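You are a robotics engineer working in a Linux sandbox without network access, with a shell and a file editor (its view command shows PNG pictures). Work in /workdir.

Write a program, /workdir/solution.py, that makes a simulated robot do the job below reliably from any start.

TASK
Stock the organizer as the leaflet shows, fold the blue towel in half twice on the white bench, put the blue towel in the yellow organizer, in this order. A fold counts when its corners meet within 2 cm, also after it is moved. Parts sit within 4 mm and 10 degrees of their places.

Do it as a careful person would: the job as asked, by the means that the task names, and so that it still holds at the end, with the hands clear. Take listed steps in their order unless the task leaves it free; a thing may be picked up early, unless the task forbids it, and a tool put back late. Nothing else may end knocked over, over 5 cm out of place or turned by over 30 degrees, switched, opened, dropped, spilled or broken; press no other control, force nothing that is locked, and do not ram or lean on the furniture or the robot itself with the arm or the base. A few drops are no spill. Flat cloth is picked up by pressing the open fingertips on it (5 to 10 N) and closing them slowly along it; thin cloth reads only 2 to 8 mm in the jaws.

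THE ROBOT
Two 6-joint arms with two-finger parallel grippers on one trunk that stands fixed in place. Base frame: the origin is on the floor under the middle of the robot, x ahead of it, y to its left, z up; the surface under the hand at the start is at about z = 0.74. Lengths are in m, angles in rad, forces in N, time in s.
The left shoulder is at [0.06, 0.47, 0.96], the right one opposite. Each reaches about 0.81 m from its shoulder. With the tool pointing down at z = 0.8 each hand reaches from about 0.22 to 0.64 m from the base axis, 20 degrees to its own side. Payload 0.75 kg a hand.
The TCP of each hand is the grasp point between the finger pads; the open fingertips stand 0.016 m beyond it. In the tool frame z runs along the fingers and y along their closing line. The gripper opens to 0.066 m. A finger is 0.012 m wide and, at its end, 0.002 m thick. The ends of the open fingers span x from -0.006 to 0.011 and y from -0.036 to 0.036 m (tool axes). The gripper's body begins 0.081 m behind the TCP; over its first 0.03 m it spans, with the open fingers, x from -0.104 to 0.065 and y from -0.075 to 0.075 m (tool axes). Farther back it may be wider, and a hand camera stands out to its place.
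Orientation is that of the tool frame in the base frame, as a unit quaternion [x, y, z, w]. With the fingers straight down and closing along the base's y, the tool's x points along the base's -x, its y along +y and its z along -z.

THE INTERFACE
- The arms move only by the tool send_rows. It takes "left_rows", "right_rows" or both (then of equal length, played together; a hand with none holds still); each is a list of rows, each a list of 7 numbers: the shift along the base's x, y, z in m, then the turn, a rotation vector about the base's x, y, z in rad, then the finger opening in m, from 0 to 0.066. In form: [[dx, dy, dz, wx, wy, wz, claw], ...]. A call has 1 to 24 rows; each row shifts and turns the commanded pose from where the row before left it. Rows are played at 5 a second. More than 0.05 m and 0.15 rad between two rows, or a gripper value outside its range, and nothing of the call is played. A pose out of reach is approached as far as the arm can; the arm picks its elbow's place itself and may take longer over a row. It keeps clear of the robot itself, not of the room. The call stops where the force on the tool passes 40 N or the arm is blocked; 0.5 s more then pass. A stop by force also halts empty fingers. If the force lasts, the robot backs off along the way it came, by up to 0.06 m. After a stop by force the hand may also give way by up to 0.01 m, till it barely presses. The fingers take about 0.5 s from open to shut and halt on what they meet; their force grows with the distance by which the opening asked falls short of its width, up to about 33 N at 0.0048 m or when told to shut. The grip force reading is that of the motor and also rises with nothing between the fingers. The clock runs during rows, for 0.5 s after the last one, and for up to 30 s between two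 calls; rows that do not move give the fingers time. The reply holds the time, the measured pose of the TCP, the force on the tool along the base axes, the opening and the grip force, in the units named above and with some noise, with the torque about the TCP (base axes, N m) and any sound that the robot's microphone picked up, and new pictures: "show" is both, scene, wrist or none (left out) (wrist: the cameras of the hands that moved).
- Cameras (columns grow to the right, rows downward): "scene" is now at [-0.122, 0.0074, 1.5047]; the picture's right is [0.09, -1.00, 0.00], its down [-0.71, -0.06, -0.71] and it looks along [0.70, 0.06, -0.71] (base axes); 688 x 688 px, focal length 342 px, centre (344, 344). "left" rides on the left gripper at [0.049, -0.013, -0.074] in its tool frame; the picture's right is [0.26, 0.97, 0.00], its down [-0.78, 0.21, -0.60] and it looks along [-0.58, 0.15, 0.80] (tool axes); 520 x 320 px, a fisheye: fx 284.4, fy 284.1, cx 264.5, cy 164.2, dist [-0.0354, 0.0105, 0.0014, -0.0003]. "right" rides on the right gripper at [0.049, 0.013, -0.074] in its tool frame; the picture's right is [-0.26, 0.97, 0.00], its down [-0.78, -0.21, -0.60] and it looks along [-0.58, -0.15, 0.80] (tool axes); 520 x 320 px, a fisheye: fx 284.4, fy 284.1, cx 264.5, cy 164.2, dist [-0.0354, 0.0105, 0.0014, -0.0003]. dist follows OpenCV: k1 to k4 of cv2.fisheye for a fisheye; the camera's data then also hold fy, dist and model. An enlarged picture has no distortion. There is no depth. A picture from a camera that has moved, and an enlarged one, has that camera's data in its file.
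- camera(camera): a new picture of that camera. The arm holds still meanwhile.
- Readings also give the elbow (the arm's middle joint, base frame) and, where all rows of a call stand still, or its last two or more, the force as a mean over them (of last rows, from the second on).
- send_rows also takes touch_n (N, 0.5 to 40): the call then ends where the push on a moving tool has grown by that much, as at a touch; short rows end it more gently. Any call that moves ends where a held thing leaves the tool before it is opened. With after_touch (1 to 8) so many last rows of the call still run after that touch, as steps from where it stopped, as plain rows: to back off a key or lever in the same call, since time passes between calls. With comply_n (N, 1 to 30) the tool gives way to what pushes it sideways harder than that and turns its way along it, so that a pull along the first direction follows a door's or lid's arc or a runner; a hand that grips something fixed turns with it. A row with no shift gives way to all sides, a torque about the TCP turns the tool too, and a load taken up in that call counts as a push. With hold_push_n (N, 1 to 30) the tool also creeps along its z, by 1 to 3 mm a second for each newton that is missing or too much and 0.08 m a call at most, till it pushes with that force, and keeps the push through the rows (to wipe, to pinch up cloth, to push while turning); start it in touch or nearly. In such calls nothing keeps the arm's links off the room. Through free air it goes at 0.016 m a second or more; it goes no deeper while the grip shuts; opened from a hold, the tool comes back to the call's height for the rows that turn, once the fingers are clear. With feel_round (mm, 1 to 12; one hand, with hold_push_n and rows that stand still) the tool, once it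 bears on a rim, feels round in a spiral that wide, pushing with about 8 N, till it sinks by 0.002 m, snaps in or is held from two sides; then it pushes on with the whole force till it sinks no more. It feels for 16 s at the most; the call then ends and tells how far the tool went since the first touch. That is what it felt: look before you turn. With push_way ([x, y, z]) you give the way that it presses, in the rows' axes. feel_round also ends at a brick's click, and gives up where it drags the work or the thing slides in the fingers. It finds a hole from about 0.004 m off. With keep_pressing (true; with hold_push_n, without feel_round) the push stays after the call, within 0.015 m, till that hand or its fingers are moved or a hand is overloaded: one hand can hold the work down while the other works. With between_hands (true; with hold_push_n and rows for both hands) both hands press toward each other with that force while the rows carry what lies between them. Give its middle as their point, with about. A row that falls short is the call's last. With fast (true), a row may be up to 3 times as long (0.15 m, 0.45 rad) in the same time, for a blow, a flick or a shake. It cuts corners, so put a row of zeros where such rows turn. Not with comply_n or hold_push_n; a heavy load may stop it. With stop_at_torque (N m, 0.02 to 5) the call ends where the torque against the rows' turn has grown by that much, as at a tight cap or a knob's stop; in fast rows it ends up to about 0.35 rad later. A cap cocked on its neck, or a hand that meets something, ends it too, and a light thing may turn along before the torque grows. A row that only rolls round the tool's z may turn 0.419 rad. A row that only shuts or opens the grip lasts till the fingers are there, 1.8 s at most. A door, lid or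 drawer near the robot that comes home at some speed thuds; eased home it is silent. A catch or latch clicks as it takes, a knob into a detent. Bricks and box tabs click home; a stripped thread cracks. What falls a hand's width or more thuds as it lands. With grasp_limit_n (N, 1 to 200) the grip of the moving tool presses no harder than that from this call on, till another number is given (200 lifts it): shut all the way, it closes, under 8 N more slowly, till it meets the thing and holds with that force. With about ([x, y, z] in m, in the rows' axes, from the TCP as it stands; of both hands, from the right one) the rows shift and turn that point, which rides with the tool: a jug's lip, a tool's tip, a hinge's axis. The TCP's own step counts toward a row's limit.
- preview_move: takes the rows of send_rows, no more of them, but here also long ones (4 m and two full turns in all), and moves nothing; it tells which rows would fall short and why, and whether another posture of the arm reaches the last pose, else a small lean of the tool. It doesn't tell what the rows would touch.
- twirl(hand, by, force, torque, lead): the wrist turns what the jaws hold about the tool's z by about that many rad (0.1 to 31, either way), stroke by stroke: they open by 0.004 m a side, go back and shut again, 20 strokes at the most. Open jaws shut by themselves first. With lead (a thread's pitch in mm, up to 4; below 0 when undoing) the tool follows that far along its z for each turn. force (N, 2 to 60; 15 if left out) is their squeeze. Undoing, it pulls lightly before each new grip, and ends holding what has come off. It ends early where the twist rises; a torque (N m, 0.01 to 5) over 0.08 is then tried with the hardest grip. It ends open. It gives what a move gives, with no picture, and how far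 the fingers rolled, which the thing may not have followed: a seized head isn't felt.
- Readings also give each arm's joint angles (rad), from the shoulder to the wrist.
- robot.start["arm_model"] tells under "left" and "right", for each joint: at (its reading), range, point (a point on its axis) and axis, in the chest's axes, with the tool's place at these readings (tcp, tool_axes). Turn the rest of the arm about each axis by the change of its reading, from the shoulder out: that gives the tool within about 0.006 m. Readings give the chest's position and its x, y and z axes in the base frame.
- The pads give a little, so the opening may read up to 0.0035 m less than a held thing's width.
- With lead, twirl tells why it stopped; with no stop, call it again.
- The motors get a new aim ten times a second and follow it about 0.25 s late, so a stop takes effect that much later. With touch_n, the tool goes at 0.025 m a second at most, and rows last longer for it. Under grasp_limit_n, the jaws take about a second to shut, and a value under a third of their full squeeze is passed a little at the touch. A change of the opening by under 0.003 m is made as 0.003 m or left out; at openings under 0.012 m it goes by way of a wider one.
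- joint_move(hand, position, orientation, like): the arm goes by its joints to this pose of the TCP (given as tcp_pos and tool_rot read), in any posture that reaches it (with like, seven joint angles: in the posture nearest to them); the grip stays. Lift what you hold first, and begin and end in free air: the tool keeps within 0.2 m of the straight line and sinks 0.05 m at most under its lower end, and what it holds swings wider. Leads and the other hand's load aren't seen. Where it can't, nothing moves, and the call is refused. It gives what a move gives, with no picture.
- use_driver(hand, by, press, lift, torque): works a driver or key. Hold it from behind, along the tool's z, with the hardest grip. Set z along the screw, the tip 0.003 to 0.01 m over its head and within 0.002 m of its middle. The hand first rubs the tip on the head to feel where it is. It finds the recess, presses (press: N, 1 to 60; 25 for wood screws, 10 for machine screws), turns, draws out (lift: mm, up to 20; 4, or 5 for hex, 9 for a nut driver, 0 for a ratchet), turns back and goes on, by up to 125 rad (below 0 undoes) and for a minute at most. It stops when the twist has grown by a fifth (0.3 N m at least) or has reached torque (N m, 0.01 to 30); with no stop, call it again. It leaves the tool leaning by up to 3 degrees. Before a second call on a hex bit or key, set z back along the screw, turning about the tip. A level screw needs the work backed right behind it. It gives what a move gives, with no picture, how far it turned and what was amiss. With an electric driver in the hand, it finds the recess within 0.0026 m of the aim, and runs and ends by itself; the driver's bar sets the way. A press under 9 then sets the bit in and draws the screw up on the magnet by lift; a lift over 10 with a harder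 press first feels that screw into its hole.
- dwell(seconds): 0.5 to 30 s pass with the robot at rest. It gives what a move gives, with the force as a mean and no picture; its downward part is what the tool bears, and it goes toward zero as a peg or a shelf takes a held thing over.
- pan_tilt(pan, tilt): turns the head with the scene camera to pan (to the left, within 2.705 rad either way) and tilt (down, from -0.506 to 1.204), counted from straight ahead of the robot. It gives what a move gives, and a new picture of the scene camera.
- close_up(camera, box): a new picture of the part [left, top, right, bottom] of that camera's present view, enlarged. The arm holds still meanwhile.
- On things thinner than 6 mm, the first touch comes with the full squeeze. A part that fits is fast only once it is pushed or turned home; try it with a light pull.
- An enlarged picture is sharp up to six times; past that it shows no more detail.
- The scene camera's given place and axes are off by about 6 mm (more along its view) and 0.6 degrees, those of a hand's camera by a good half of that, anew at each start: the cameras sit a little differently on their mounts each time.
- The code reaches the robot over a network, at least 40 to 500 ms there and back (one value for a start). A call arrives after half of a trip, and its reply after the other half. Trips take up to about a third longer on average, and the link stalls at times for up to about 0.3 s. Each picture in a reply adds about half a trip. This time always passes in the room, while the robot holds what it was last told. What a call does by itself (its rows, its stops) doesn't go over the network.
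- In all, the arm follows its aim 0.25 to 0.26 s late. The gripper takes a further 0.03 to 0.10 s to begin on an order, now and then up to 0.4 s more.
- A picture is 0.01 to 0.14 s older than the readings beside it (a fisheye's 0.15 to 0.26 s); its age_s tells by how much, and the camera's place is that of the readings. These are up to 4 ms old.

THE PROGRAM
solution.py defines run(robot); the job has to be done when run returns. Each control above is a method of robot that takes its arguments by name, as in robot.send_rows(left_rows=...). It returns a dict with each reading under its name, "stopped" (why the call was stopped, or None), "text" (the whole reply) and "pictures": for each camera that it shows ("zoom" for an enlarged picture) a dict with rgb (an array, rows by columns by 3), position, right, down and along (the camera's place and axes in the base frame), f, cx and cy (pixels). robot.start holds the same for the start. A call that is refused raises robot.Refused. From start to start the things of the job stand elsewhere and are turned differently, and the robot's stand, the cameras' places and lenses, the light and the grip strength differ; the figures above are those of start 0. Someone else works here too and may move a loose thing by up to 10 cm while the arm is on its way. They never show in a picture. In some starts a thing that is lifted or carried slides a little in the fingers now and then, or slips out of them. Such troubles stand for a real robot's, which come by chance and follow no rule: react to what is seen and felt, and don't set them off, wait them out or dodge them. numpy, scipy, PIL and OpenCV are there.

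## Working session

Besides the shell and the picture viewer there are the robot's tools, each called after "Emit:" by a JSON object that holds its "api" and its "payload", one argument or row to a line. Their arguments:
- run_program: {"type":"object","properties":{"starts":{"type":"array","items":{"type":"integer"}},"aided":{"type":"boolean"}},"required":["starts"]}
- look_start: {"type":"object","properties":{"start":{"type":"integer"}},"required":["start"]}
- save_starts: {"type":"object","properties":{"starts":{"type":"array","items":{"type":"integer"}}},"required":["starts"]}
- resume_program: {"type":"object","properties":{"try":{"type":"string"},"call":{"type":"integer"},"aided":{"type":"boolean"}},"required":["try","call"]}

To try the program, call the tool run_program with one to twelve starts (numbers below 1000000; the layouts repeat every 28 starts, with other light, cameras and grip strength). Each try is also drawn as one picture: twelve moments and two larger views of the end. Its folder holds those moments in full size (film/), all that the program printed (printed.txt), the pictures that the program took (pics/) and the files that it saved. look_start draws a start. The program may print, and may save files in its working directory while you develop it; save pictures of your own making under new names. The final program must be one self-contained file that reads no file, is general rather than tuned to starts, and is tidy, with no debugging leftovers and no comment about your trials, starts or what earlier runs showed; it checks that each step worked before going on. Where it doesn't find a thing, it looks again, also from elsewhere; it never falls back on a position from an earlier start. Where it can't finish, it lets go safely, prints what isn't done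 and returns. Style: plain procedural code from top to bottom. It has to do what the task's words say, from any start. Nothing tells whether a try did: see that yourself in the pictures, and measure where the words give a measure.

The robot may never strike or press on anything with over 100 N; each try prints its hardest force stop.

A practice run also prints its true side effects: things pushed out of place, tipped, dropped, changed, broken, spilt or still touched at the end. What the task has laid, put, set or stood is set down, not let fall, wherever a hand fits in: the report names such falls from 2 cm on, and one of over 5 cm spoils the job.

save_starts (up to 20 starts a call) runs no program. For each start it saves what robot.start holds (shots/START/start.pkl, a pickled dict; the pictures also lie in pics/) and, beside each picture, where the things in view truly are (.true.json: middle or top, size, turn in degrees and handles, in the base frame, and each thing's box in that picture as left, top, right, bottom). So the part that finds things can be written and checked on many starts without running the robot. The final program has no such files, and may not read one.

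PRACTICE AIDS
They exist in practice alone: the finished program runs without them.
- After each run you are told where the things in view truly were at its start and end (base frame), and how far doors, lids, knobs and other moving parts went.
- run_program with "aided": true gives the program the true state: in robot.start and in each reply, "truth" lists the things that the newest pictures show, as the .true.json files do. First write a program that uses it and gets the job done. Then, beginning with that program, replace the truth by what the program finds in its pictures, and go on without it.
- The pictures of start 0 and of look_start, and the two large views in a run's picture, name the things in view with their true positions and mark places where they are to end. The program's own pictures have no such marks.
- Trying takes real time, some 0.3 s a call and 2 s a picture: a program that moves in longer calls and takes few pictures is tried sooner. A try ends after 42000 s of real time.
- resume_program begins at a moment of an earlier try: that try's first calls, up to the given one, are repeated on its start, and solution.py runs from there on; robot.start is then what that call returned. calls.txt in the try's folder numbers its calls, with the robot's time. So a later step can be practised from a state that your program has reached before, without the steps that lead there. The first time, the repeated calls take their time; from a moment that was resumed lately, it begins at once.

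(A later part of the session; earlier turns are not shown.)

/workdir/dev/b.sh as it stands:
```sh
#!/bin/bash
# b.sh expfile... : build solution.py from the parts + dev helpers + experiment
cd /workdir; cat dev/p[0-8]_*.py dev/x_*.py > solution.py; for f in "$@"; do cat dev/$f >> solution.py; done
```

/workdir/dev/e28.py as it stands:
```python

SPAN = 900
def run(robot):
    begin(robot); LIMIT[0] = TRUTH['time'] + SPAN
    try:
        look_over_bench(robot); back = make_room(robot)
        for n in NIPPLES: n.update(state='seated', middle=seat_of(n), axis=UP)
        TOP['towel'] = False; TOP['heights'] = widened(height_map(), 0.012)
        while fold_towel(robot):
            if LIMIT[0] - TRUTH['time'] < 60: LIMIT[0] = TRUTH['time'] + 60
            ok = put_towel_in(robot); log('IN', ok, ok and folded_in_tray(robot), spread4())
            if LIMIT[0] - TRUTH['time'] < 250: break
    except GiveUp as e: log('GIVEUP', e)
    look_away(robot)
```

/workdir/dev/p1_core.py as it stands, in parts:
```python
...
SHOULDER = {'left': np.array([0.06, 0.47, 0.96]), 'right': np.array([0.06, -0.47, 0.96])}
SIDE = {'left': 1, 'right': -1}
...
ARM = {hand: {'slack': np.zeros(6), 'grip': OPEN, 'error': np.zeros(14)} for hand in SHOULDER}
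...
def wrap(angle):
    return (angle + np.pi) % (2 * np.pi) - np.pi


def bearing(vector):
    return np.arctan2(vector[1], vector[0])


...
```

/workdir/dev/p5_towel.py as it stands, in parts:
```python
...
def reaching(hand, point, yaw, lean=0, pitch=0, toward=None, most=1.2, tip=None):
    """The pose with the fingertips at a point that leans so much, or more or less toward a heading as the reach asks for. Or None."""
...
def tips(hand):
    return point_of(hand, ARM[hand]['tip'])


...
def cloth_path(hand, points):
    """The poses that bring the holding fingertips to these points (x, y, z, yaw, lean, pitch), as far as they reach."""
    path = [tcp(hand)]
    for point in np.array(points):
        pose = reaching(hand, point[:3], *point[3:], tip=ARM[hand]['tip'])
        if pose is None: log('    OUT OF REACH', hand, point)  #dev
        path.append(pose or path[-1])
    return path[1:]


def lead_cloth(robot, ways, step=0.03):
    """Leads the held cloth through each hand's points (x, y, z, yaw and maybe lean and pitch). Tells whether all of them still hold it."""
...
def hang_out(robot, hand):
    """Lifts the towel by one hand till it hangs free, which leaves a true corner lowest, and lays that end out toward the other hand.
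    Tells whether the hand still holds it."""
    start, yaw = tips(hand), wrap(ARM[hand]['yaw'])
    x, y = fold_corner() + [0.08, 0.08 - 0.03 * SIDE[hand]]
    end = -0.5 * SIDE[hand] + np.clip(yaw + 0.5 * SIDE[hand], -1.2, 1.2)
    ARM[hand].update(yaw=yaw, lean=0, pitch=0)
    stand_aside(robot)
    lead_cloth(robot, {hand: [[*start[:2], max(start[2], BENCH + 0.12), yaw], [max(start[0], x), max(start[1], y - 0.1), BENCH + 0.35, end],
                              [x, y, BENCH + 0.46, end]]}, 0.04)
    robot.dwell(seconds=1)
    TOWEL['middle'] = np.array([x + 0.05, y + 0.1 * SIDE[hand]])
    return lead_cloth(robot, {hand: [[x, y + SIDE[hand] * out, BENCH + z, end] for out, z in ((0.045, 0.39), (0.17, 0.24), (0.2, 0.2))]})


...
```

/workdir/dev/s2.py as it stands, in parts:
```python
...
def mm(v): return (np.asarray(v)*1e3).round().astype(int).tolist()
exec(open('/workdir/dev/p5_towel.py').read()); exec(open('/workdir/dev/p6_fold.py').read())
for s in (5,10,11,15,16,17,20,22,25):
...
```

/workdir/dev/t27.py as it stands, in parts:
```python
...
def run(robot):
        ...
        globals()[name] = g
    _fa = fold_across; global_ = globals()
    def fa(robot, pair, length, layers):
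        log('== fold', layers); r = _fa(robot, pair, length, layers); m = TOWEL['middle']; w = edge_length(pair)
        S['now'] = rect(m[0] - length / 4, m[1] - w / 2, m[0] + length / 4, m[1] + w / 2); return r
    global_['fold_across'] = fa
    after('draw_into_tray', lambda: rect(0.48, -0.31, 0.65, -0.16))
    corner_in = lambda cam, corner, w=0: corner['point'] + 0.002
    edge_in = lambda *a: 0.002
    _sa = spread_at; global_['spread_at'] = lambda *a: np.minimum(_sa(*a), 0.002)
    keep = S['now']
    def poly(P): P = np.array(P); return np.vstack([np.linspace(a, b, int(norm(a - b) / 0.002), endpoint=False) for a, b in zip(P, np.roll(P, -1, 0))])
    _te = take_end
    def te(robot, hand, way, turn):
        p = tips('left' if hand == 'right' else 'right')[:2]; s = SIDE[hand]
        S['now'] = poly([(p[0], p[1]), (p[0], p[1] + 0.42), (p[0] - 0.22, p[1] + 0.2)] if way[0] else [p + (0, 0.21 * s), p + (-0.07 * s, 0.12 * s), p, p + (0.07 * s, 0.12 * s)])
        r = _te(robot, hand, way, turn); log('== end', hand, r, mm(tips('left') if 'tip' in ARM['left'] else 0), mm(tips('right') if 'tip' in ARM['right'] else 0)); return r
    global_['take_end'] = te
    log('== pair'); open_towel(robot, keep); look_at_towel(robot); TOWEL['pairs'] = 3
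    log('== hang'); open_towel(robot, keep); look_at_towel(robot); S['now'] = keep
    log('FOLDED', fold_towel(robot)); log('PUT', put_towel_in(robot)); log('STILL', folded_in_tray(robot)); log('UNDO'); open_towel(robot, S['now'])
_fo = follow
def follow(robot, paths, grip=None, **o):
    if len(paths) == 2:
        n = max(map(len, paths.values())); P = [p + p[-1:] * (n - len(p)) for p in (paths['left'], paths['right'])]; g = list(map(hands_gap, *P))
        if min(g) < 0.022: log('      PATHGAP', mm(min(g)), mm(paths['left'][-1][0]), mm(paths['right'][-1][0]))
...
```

```bash
cd /workdir; sed -i "s/    keep = S\['now'\]/    keep = look_at_towel(robot)/" dev/t27.py; dev/b.sh t27.py; for E in 0.245 0.205 0.35; do E=$E S=0 W=0.004 python3 dev/mock.py 0 2>&1 | tail -4; grep -E "==|REACH|GAP|taut|LAID|FOLDED|UNDO|TOP" /tmp/mock/999_start0/log.txt | cut -c1-90 | uniq | head -60; done
```

```text
too many calls
6 == pair
6 TOP 0 pair 1.00 0.36 [449, 368, 741, 412, 285, 764, 518, 240, 741, 595, 464, 741]
39    taut [372] [0.004, 0.004] c1[113,-100,-299] c1[118,273,-300]
57 TOP 1 end 0.36 [449, 368, 741, 412, 285, 764, 518, 240, 741, 595, 464, 741]
68 == end left True [339, 219, 765] [541, 24, 755]
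82    taut [375] [0.004, 0.004] c1[113,-106,-297] c1[119,269,-301]
102 TOP 2 end 0.36 [449, 368, 741, 412, 285, 764, 518, 240, 741, 595, 464, 741]
113 == end left True [336, 215, 765] [538, 21, 750]
127    taut [375] [0.004, 0.004] c1[113,-106,-297] c1[118,269,-301]
148 TOP 3 end 0.36 [449, 368, 741, 412, 285, 764, 518, 240, 741, 595, 464, 741]
158 == end left True [336, 216, 765] [538, 21, 750]
172    taut [376] [0.004, 0.004] c1[113,-106,-297] c1[118,269,-301]
193 TOP 4 end 0.36 [449, 368, 741, 412, 285, 764, 518, 240, 741, 595, 464, 741]
204 == end left True [338, 219, 765] [541, 24, 756]
217    taut [376] [0.004, 0.004] c1[113,-106,-297] c1[118,270,-300]
238 TOP 5 end 0.36 [449, 368, 741, 412, 285, 764, 518, 240, 741, 595, 464, 741]
249 == end left True [335, 216, 765] [538, 21, 748]
250     OUT OF REACH right [ 0.3     0.022   1.07   -1.7957  0.      0.    ]
263    taut [381] [0.004, 0.004] c1[113,-106,-297] c1[94,274,-273]
263     OUT OF REACH right [ 0.3041  0.0141  1.0369 -1.8075  0.      0.    ]
263     OUT OF REACH right [ 0.2834  0.0174  1.0192 -1.8245  0.      0.    ]
263     OUT OF REACH right [ 0.2627  0.0207  1.0016 -1.8415  0.      0.    ]
263     OUT OF REACH right [ 0.2376  0.022   0.995  -1.8478  0.      0.    ]
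263     OUT OF REACH right [ 0.21    0.022   0.995  -1.8478  0.      0.    ]
265     OUT OF REACH right [ 0.3105  0.0121  1.0212 -1.8689  0.      0.    ]
265     OUT OF REACH right [ 0.3026  0.0123  1.0056 -1.8899  0.      0.    ]
265     OUT OF REACH right [ 0.2909  0.0129  0.9939 -1.9212  0.      0.    ]
265     OUT OF REACH right [ 0.2781  0.0138  0.9833 -1.9555  0.      0.    ]
265     OUT OF REACH right [ 0.2654  0.0149  0.9727 -1.9899  0.      0.    ]
265     OUT OF REACH right [ 0.2527  0.0164  0.9621 -2.0244  0.      0.    ]
265     OUT OF REACH right [ 0.2401  0.018   0.9514 -2.059   0.      0.    ]
265     OUT OF REACH right [ 0.2275  0.0199  0.9407 -2.0936  0.      0.    ]
268     OUT OF REACH right [ 0.237   0.0259  0.9138 -2.1298  0.      0.    ]
268     OUT OF REACH right [ 0.2591  0.0245  0.9072 -2.1315  0.      0.    ]
268     OUT OF REACH right [ 0.2812  0.023   0.9006 -2.1332  0.      0.    ]
268     OUT OF REACH right [ 0.3025  0.022   0.8921 -2.1345  0.      0.    ]
268     OUT OF REACH right [ 0.3216  0.022   0.878  -2.1345  0.      0.    ]
268     OUT OF REACH right [ 0.3406  0.022   0.864  -2.1345  0.      0.    ]
268     OUT OF REACH right [ 0.3597  0.022   0.8499 -2.1345  0.      0.    ]
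268     OUT OF REACH right [ 0.3787  0.022   0.8358 -2.1345  0.      0.    ]
268     OUT OF REACH right [ 0.3956  0.022   0.8192 -2.1345  0.      0.    ]
268     OUT OF REACH right [ 0.4124  0.022   0.8025 -2.1345  0.      0.    ]
268     OUT OF REACH right [ 0.4291  0.022   0.7858 -2.1345  0.      0.    ]
268     OUT OF REACH right [ 0.4481  0.022   0.7729 -2.1345  0.      0.    ]
268     OUT OF REACH right [ 0.4711  0.022   0.7671 -2.1345  0.      0.    ]
268     OUT OF REACH right [ 0.494   0.022   0.7613 -2.1345  0.      0.    ]
268     OUT OF REACH right [ 0.517   0.022   0.7555 -2.1345  0.      0.    ]
268     OUT OF REACH right [ 0.54    0.022   0.75   -2.1345  0.      0.    ]
286 TOP 6 end 0.36 [449, 368, 741, 412, 285, 764, 518, 240, 741, 595, 464, 741]
286 == end left False [0] [218, 27, 913]
286     OUT OF REACH right [ 0.2418  0.0314  0.8979 -2.1345  0.      0.    ]
286     OUT OF REACH right [ 0.2661  0.0357  0.8826 -2.1345  0.      0.    ]
286     OUT OF REACH right [ 0.2903  0.04    0.8673 -2.1345  0.      0.    ]
286     OUT OF REACH right [ 0.3145  0.0443  0.852  -2.1345  0.      0.    ]
286     OUT OF REACH right [ 0.3388  0.0486  0.8366 -2.1345  0.      0.    ]
286     OUT OF REACH right [ 0.363   0.0528  0.8213 -2.1345  0.      0.    ]
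286     OUT OF REACH right [ 0.3873  0.0571  0.806  -2.1345  0.      0.    ]
286     OUT OF REACH right [ 0.4115  0.0614  0.7907 -2.1345  0.      0.    ]
286     OUT OF REACH right [ 0.4358  0.0657  0.7753 -2.1345  0.      0.    ]
286     OUT OF REACH right [ 0.46    0.07    0.76   -2.1345  0.      0.    ]
too many calls
6 == pair
6 TOP 0 pair 1.00 0.36 [449, 368, 741, 412, 285, 764, 518, 240, 741, 595, 464, 741]
39    taut [372] [0.004, 0.004] c1[113,-100,-299] c1[118,273,-300]
55 TOP 1 end 0.36 [449, 368, 741, 412, 285, 764, 518, 240, 741, 595, 464, 741]
66 == end left True [336, 217, 765] [538, 22, 729]
80    taut [377] [0.004, 0.004] c1[113,-108,-297] c1[119,269,-300]
99 TOP 2 end 0.36 [449, 368, 741, 412, 285, 764, 518, 240, 741, 595, 464, 741]
110 == end left True [336, 217, 765] [538, 22, 729]
124    taut [377] [0.004, 0.004] c1[113,-108,-297] c1[119,269,-301]
143 TOP 3 end 0.36 [449, 368, 741, 412, 285, 764, 518, 240, 741, 595, 464, 741]
153 == end left True [336, 217, 765] [538, 22, 729]
167    taut [377] [0.004, 0.004] c1[113,-108,-297] c1[119,269,-300]
186 TOP 4 end 0.36 [449, 368, 741, 412, 285, 764, 518, 240, 741, 595, 464, 741]
197 == end left True [338, 219, 765] [541, 24, 730]
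211    taut [377] [0.004, 0.004] c1[113,-108,-297] c1[119,269,-300]
230 TOP 5 end 0.36 [449, 368, 741, 412, 285, 764, 518, 240, 741, 595, 464, 741]
241 == end left True [336, 218, 765] [538, 23, 730]
255    taut [377] [0.004, 0.004] c1[113,-108,-297] c1[119,269,-300]
255     OUT OF REACH right [ 0.263   0.022   1.     -1.7255  0.      0.    ]
255     OUT OF REACH right [ 0.235   0.022   1.     -1.7255  0.      0.    ]
258     OUT OF REACH right [ 0.271   0.0221  0.9951 -1.7645  0.      0.    ]
258     OUT OF REACH right [ 0.2555  0.0218  0.9975 -1.8147  0.      0.    ]
258     OUT OF REACH right [ 0.24    0.022   1.     -1.8651  0.      0.    ]
259     OUT OF REACH right [ 0.2908  0.0223  0.9826 -1.8901  0.      0.    ]
259     OUT OF REACH right [ 0.3003  0.022   0.971  -1.9207  0.      0.    ]
259     OUT OF REACH right [ 0.3099  0.022   0.9595 -1.9513  0.      0.    ]
259     OUT OF REACH right [ 0.324   0.022   0.9463 -1.9678  0.      0.    ]
259     OUT OF REACH right [ 0.3436  0.022   0.9311 -1.9678  0.      0.    ]
259     OUT OF REACH right [ 0.3632  0.022   0.916  -1.9678  0.      0.    ]
259     OUT OF REACH right [ 0.3829  0.022   0.9009 -1.9678  0.      0.    ]
259     OUT OF REACH right [ 0.4025  0.022   0.8857 -1.9678  0.      0.    ]
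259     OUT OF REACH right [ 0.4221  0.022   0.8706 -1.9678  0.      0.    ]
277 TOP 6 end 0.36 [449, 368, 741, 412, 285, 764, 518, 240, 741, 595, 464, 741]
287 == end left True [338, 215, 765] [541, 20, 750]
289     OUT OF REACH right [ 0.4611  0.0749  0.7569 -1.9678  0.      0.    ]
289     OUT OF REACH right [ 0.4611  0.0749  0.746  -1.9678  0.      0.    ]
291     OUT OF REACH right [ 0.4611  0.0749  0.7569 -1.9678  0.      0.    ]
291     OUT OF REACH right [ 0.4611  0.0749  0.746  -1.9678  0.      0.    ]
304 == hang
304 TOP 7 hang 1.00 0.36 [449, 368, 741, 412, 285, 764, 518, 240, 741, 595, 464, 741]
321 TOP 8 end 0.36 [449, 368, 741, 412, 285, 764, 518, 240, 741, 595, 464, 741]
331 == end right True [383, 255, 932] [393, 64, 774]
349    taut [384] [0.004, 0.004] c1[109,-115,-300] c1[117,269,-297]
365 TOP 9 end 0.36 [449, 368, 741, 412, 285, 764, 518, 240, 741, 595, 464, 741]
376 == end left True [336, 218, 765] [539, 23, 729]
390    taut [374] [0.004, 0.004] c1[113,-108,-297] c1[117,266,-306]
409 TOP 10 end 0.36 [449, 368, 741, 412, 285, 764, 518, 240, 741, 595, 464, 741]
420 == end left True [339, 221, 765] [541, 26, 735]
434    taut [374] [0.004, 0.004] c1[113,-107,-297] c1[116,267,-306]
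453 TOP 11 end 0.36 [449, 368, 741, 412, 285, 764, 518, 240, 741, 595, 464, 741]
463 == end left True [335, 216, 765] [538, 21, 725]
465     OUT OF REACH right [ 0.3755  0.0143  1.0005 -1.9905  0.      0.    ]
465     OUT OF REACH right [ 0.3504  0.016   1.0237 -2.0733  0.      0.    ]
465     OUT OF REACH right [ 0.3252  0.0188  1.0469 -2.1558  0.      0.    ]
465     OUT OF REACH right [ 0.3     0.022   1.07   -2.2382  0.      0.    ]
475    taut [378] [0.004, 0.004] c1[113,-78,-297] c1[18,276,-204]
475     OUT OF REACH right [ 0.3832  0.0103  0.9935 -2.2633  0.      0.    ]
475     OUT OF REACH right [ 0.3687  0.0114  1.0115 -2.2973  0.      0.    ]
480     OUT OF REACH right [ 0.485   0.022   0.7939 -2.5033  0.      0.    ]
480     OUT OF REACH right [ 0.5003  0.022   0.7746 -2.5033  0.      0.    ]
too many calls
6 == pair
6 TOP 0 pair 1.00 0.36 [449, 368, 741, 412, 285, 764, 518, 240, 741, 595, 464, 741]
40    taut [380] [0.004, 0.004] c1[24,-64,-295] c1[28,316,-306]
60 TOP 1 end 0.36 [449, 368, 741, 412, 285, 764, 518, 240, 741, 595, 464, 741]
70 == end left True [422, 174, 770] [624, -21, 756]
84    taut [375] [0.004, 0.004] c1[24,-61,-290] c1[28,313,-301]
105 TOP 2 end 0.36 [449, 368, 741, 412, 285, 764, 518, 240, 741, 595, 464, 741]
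116 == end left True [421, 173, 770] [623, -22, 751]
129    taut [374] [0.004, 0.004] c1[24,-61,-290] c1[29,313,-301]
150 TOP 3 end 0.36 [449, 368, 741, 412, 285, 764, 518, 240, 741, 595, 464, 741]
161 == end left True [421, 173, 770] [623, -22, 755]
175    taut [373] [0.004, 0.004] c1[24,-61,-290] c1[27,312,-306]
195 TOP 4 end 0.36 [449, 368, 741, 412, 285, 764, 518, 240, 741, 595, 464, 741]
206 == end left True [422, 174, 770] [624, -21, 756]
220    taut [374] [0.004, 0.004] c1[24,-61,-290] c1[26,312,-306]
241 TOP 5 end 0.36 [449, 368, 741, 412, 285, 764, 518, 240, 741, 595, 464, 741]
251 == end left True [422, 174, 770] [624, -21, 756]
265    taut [375] [0.004, 0.004] c1[24,-61,-290] c1[27,314,-301]
286 TOP 6 end 0.36 [449, 368, 741, 412, 285, 764, 518, 240, 741, 595, 464, 741]
297 == end left True [421, 174, 770] [623, -21, 752]
300     OUT OF REACH right [ 0.5484  0.0273  0.7282 -1.666   0.      0.    ]
303     OUT OF REACH right [ 0.5705  0.0289  0.739  -1.666   0.      0.    ]
313 == hang
313 TOP 7 hang 1.00 0.36 [449, 368, 741, 412, 285, 764, 518, 240, 741, 595, 464, 741]
331 TOP 8 end 0.36 [449, 368, 741, 412, 285, 764, 518, 240, 741, 595, 464, 741]
342 == end right True [474, 209, 927] [487, 17, 774]
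359    taut [380] [0.004, 0.004] c1[20,-67,-291] c1[28,313,-297]
377 TOP 9 end 0.36 [449, 368, 741, 412, 285, 764, 518, 240, 741, 595, 464, 741]
388 == end left True [421, 174, 770] [623, -21, 744]
402    taut [373] [0.004, 0.004] c1[24,-62,-290] c1[27,311,-306]
423 TOP 10 end 0.36 [449, 368, 741, 412, 285, 764, 518, 240, 741, 595, 464, 741]
433 == end left True [421, 173, 770] [623, -22, 755]
447    taut [374] [0.004, 0.004] c1[24,-61,-290] c1[29,313,-300]
468 TOP 11 end 0.36 [449, 368, 741, 412, 285, 764, 518, 240, 741, 595, 464, 741]
479 == end left True [422, 174, 770] [624, -21, 756]
480     OUT OF REACH right [ 0.4376 -0.0288  1.0231 -2.0916  0.      0.    ]
480     OUT OF REACH right [ 0.4138 -0.0261  1.0465 -2.1705  0.      0.    ]
480     OUT OF REACH right [ 0.39   -0.023   1.07   -2.2494  0.      0.    ]
491    taut [374] [0.004, 0.004] c1[25,-46,-290] c2[59,272,-260]
491     OUT OF REACH right [ 0.4425 -0.0311  1.0179 -2.2752  0.      0.    ]
491     OUT OF REACH right [ 0.42   -0.0298  1.017  -2.3115  0.      0.    ]
491     OUT OF REACH right [ 0.3953 -0.0281  1.0104 -2.3511  0.      0.    ]
491     OUT OF REACH right [ 0.3706 -0.0261  1.0037 -2.3906  0.      0.    ]
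496     OUT OF REACH right [ 0.4097 -0.023   0.889  -2.4574  0.      0.    ]
496     OUT OF REACH right [ 0.4286 -0.023   0.875  -2.4574  0.      0.    ]
496     OUT OF REACH right [ 0.4476 -0.023   0.861  -2.4574  0.      0.    ]
496     OUT OF REACH right [ 0.4665 -0.023   0.847  -2.4574  0.      0.    ]
496     OUT OF REACH right [ 0.4851 -0.023   0.8326 -2.4574  0.      0.    ]
496     OUT OF REACH right [ 0.5017 -0.023   0.816  -2.4574  0.      0.    ]
496     OUT OF REACH right [ 0.5184 -0.023   0.7994 -2.4574  0.      0.    ]
496     OUT OF REACH right [ 0.5351 -0.023   0.7828 -2.4574  0.      0.    ]
496     OUT OF REACH right [ 0.5548 -0.023   0.7709 -2.4574  0.      0.    ]
496     OUT OF REACH right [ 0.577  -0.023   0.7631 -2.4574  0.      0.    ]
496     OUT OF REACH right [ 0.5992 -0.023   0.7555 -2.4574  0.      0.    ]
496     OUT OF REACH right [ 0.6221 -0.023   0.75   -2.4574  0.      0.    ]
514 TOP 12 end 0.36 [449, 368, 741, 412, 285, 764, 518, 240, 741, 595, 464, 741]
514 == end left False [0] [391, -20, 904]
514     OUT OF REACH right [ 0.3984 -0.02    0.9217 -2.2869  0.      0.    ]
514     OUT OF REACH right [ 0.4061 -0.02    0.9398 -2.1164  0.      0.    ]
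525 TOP 13 end 0.36 [449, 368, 741, 412, 285, 764, 518, 240, 741, 595, 464, 741]
```

```bash
cd /workdir; python3 - <<'E'
s=open('/workdir/dev/p5_towel.py').read()
s=s.replace('''    start, yaw = tips(hand), wrap(ARM[hand]['yaw'])
''','''    start, yaw = tips(hand), ARM[hand]['yaw']
''').replace("ARM[hand].update(yaw=yaw, lean=0, pitch=0)","ARM[hand].update(lean=0, pitch=0)")
s=s.replace('''        pose = reaching(hand, point[:3], *point[3:], tip=ARM[hand]['tip'])
''','''        outward = bearing(point[:3] - SHOULDER[hand])
        pose = reaching(hand, point[:3], np.clip(point[3], outward - 2.6, outward + 2.6), *point[4:], tip=ARM[hand]['tip'])
''')
open('/workdir/dev/p5_towel.py','w').write(s)
s=open('/workdir/dev/t27.py').read()
s=s.replace('''    global_['take_end'] = te
''','''    global_['take_end'] = te
    _ht = hang_taut
    def ht(robot):
        r = _ht(robot)
        if not S.get('diag'): lead_cloth(robot, {'left': [[*(tips('right') + [0, 0.28, 0]), ARM['left']['yaw']]]})
        return r
    global_['hang_taut'] = ht
''').replace("s = SIDE[hand]\n","s = SIDE[hand]; S['diag'] = not way[0]\n")
open('/workdir/dev/t27.py','w').write(s)
E
grep -n "def curling" -A3 dev/p6_fold.py | tail -2; dev/b.sh t27.py; for E in 0.245 0.205 0.35; do E=$E S=0 W=0.004 python3 dev/mock.py 0 2>&1 | tail -4; grep -E "==|REACH|GAP|LAID|FOLDED|UNDO" /tmp/mock/999_start0/log.txt | cut -c1-90 | uniq | head -24; done
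```

```text
129-    yaw, opening = wrap(bearing(inward) - side * np.pi / 2), bite + 0.014
130-    pose = level_tips(hand, at(point + (bite - opening / 2) * inward, CLOTH + 0.001), yaw, lean, 0.95)
too many calls
6 == pair
61 == hang
89 == end right True [383, 255, 932] [394, 64, 774]
135 == end left True [335, 215, 765] [538, 21, 737]
173 == fold 1
207 LAID 1 [3] [0]  [273] [279]
236 == fold 2
292 == end right True [385, 257, 926] [395, 66, 774]
334 == end left True [335, 215, 765] [538, 21, 736]
403 == end right True [384, 256, 926] [394, 65, 774]
450 == end left True [335, 215, 765] [538, 21, 737]
518 == end right True [384, 256, 926] [394, 65, 774]
565 == end left True [335, 215, 765] [538, 21, 737]
634 == end right True [384, 256, 926] [394, 65, 774]
681 == end left True [335, 215, 765] [538, 21, 737]
749 == end right True [384, 256, 926] [394, 65, 774]
796 == end left True [335, 215, 765] [538, 21, 737]
864 == end right True [384, 256, 926] [394, 65, 774]
912 == end left True [335, 215, 765] [538, 21, 737]
980 == end right True [384, 256, 926] [394, 65, 774]
1027 == end left True [335, 215, 765] [538, 21, 737]
1095 == end right True [384, 256, 926] [394, 65, 774]
1142 == end left True [335, 215, 765] [538, 21, 737]
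1211 == end right True [384, 256, 926] [394, 65, 774]
too many calls
6 == pair
63 == hang
90 == end right True [383, 255, 932] [394, 64, 774]
135 == end left True [336, 218, 765] [539, 23, 729]
172 == fold 1
206 LAID 1 [3] [0]  [283] [279]
234 == fold 2
290 == end right True [385, 257, 926] [395, 66, 774]
331 == end left True [336, 218, 765] [539, 23, 729]
398 == end right True [384, 256, 932] [394, 65, 774]
444 == end left True [336, 218, 765] [539, 23, 729]
511 == end right True [384, 256, 932] [394, 65, 774]
557 == end left True [336, 218, 765] [539, 23, 729]
624 == end right True [384, 256, 932] [394, 65, 774]
670 == end left True [336, 218, 765] [539, 23, 729]
737 == end right True [384, 256, 932] [394, 65, 774]
783 == end left True [336, 218, 765] [539, 23, 729]
850 == end right True [384, 256, 932] [394, 65, 774]
896 == end left True [336, 218, 765] [539, 23, 729]
963 == end right True [384, 256, 932] [394, 65, 774]
1009 == end left True [336, 218, 765] [539, 23, 729]
1076 == end right True [384, 256, 932] [394, 65, 774]
1122 == end left True [336, 218, 765] [539, 23, 729]
1189 == end right True [384, 256, 932] [394, 65, 774]
too many calls
6 == pair
62 == hang
90 == end right True [474, 209, 927] [487, 17, 774]
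137 == end left True [421, 174, 770] [623, -21, 744]
174 == fold 1
208 LAID 1 [3] [0]  [273] [279]
238 == fold 2
294 == end right True [476, 211, 933] [488, 19, 774]
337 == end left True [421, 174, 770] [623, -21, 744]
405 == end right True [469, 218, 950] [481, 26, 774]
451 == end left True [422, 174, 770] [624, -21, 756]
474     OUT OF REACH right [ 0.6219 -0.0243  0.746  -0.6263  0.      0.    ]
475     OUT OF REACH right [ 0.6219 -0.0243  0.746  -0.6263  0.      0.    ]
518 == end right True [469, 218, 950] [481, 26, 774]
564 == end left True [422, 174, 770] [624, -21, 756]
588     OUT OF REACH right [ 0.6219 -0.0243  0.746  -0.6263  0.      0.    ]
589     OUT OF REACH right [ 0.6219 -0.0243  0.746  -0.6263  0.      0.    ]
632 == end right True [469, 218, 950] [481, 26, 774]
678 == end left True [422, 174, 770] [624, -21, 756]
701     OUT OF REACH right [ 0.6219 -0.0243  0.746  -0.6263  0.      0.    ]
702     OUT OF REACH right [ 0.6219 -0.0243  0.746  -0.6263  0.      0.    ]
745 == end right True [469, 218, 950] [481, 26, 774]
791 == end left True [422, 174, 770] [624, -21, 756]
815     OUT OF REACH right [ 0.6219 -0.0243  0.746  -0.6263  0.      0.    ]
```

```bash
cd /workdir; sed -i "s/edge_in = lambda \*a: 0.002/edge_in = lambda *a: -0.003/; s/log('UNDO'); open_towel(robot, S\['now'\])/log('UNDO'); open_towel(robot, S['now'])/" dev/t27.py; dev/b.sh t27.py; for E in 0.245 0.35; do E=$E S=0 W=0.004 python3 dev/mock.py 0 2>&1 | tail -4; grep -E "==|REACH|GAP|LAID|FOLDED|UNDO" /tmp/mock/999_start0/log.txt | cut -c1-90 | uniq | tail -12; done; dev/b.sh e28.py
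```

```text
mock ok: calls 254 sim s 429 pics 32
135 == end left True [335, 215, 765] [538, 21, 737]
173 == fold 1
200 LAID 1 [3] [0]  [263] [269]
229 == fold 2
269 LAID 2 [3] MAX 257  [118] [123]
278 FOLDED True
306 == draw_into_tray
323 UNDO
333     OUT OF REACH right [0.6393 0.0159 1.0852 0.7854 0.     0.    ]
333     OUT OF REACH right [0.6116 0.0307 1.1017 0.7854 0.     0.    ]
352 == end left True [395, 121, 771] [386, -74, 913]
398 == end left True [335, 215, 765] [538, 21, 750]
mock ok: calls 254 sim s 433 pics 32
62 == hang
90 == end right True [474, 209, 927] [487, 17, 774]
137 == end left True [421, 174, 770] [623, -21, 744]
174 == fold 1
201 LAID 1 [3] [0]  [262] [269]
231 == fold 2
272 LAID 2 [3] MAX 257  [119] [124]
281 FOLDED True
310 == draw_into_tray
326 UNDO
355 == end left True [481, 67, 777] [470, -129, 935]
402 == end left True [421, 173, 770] [623, -22, 755]
```

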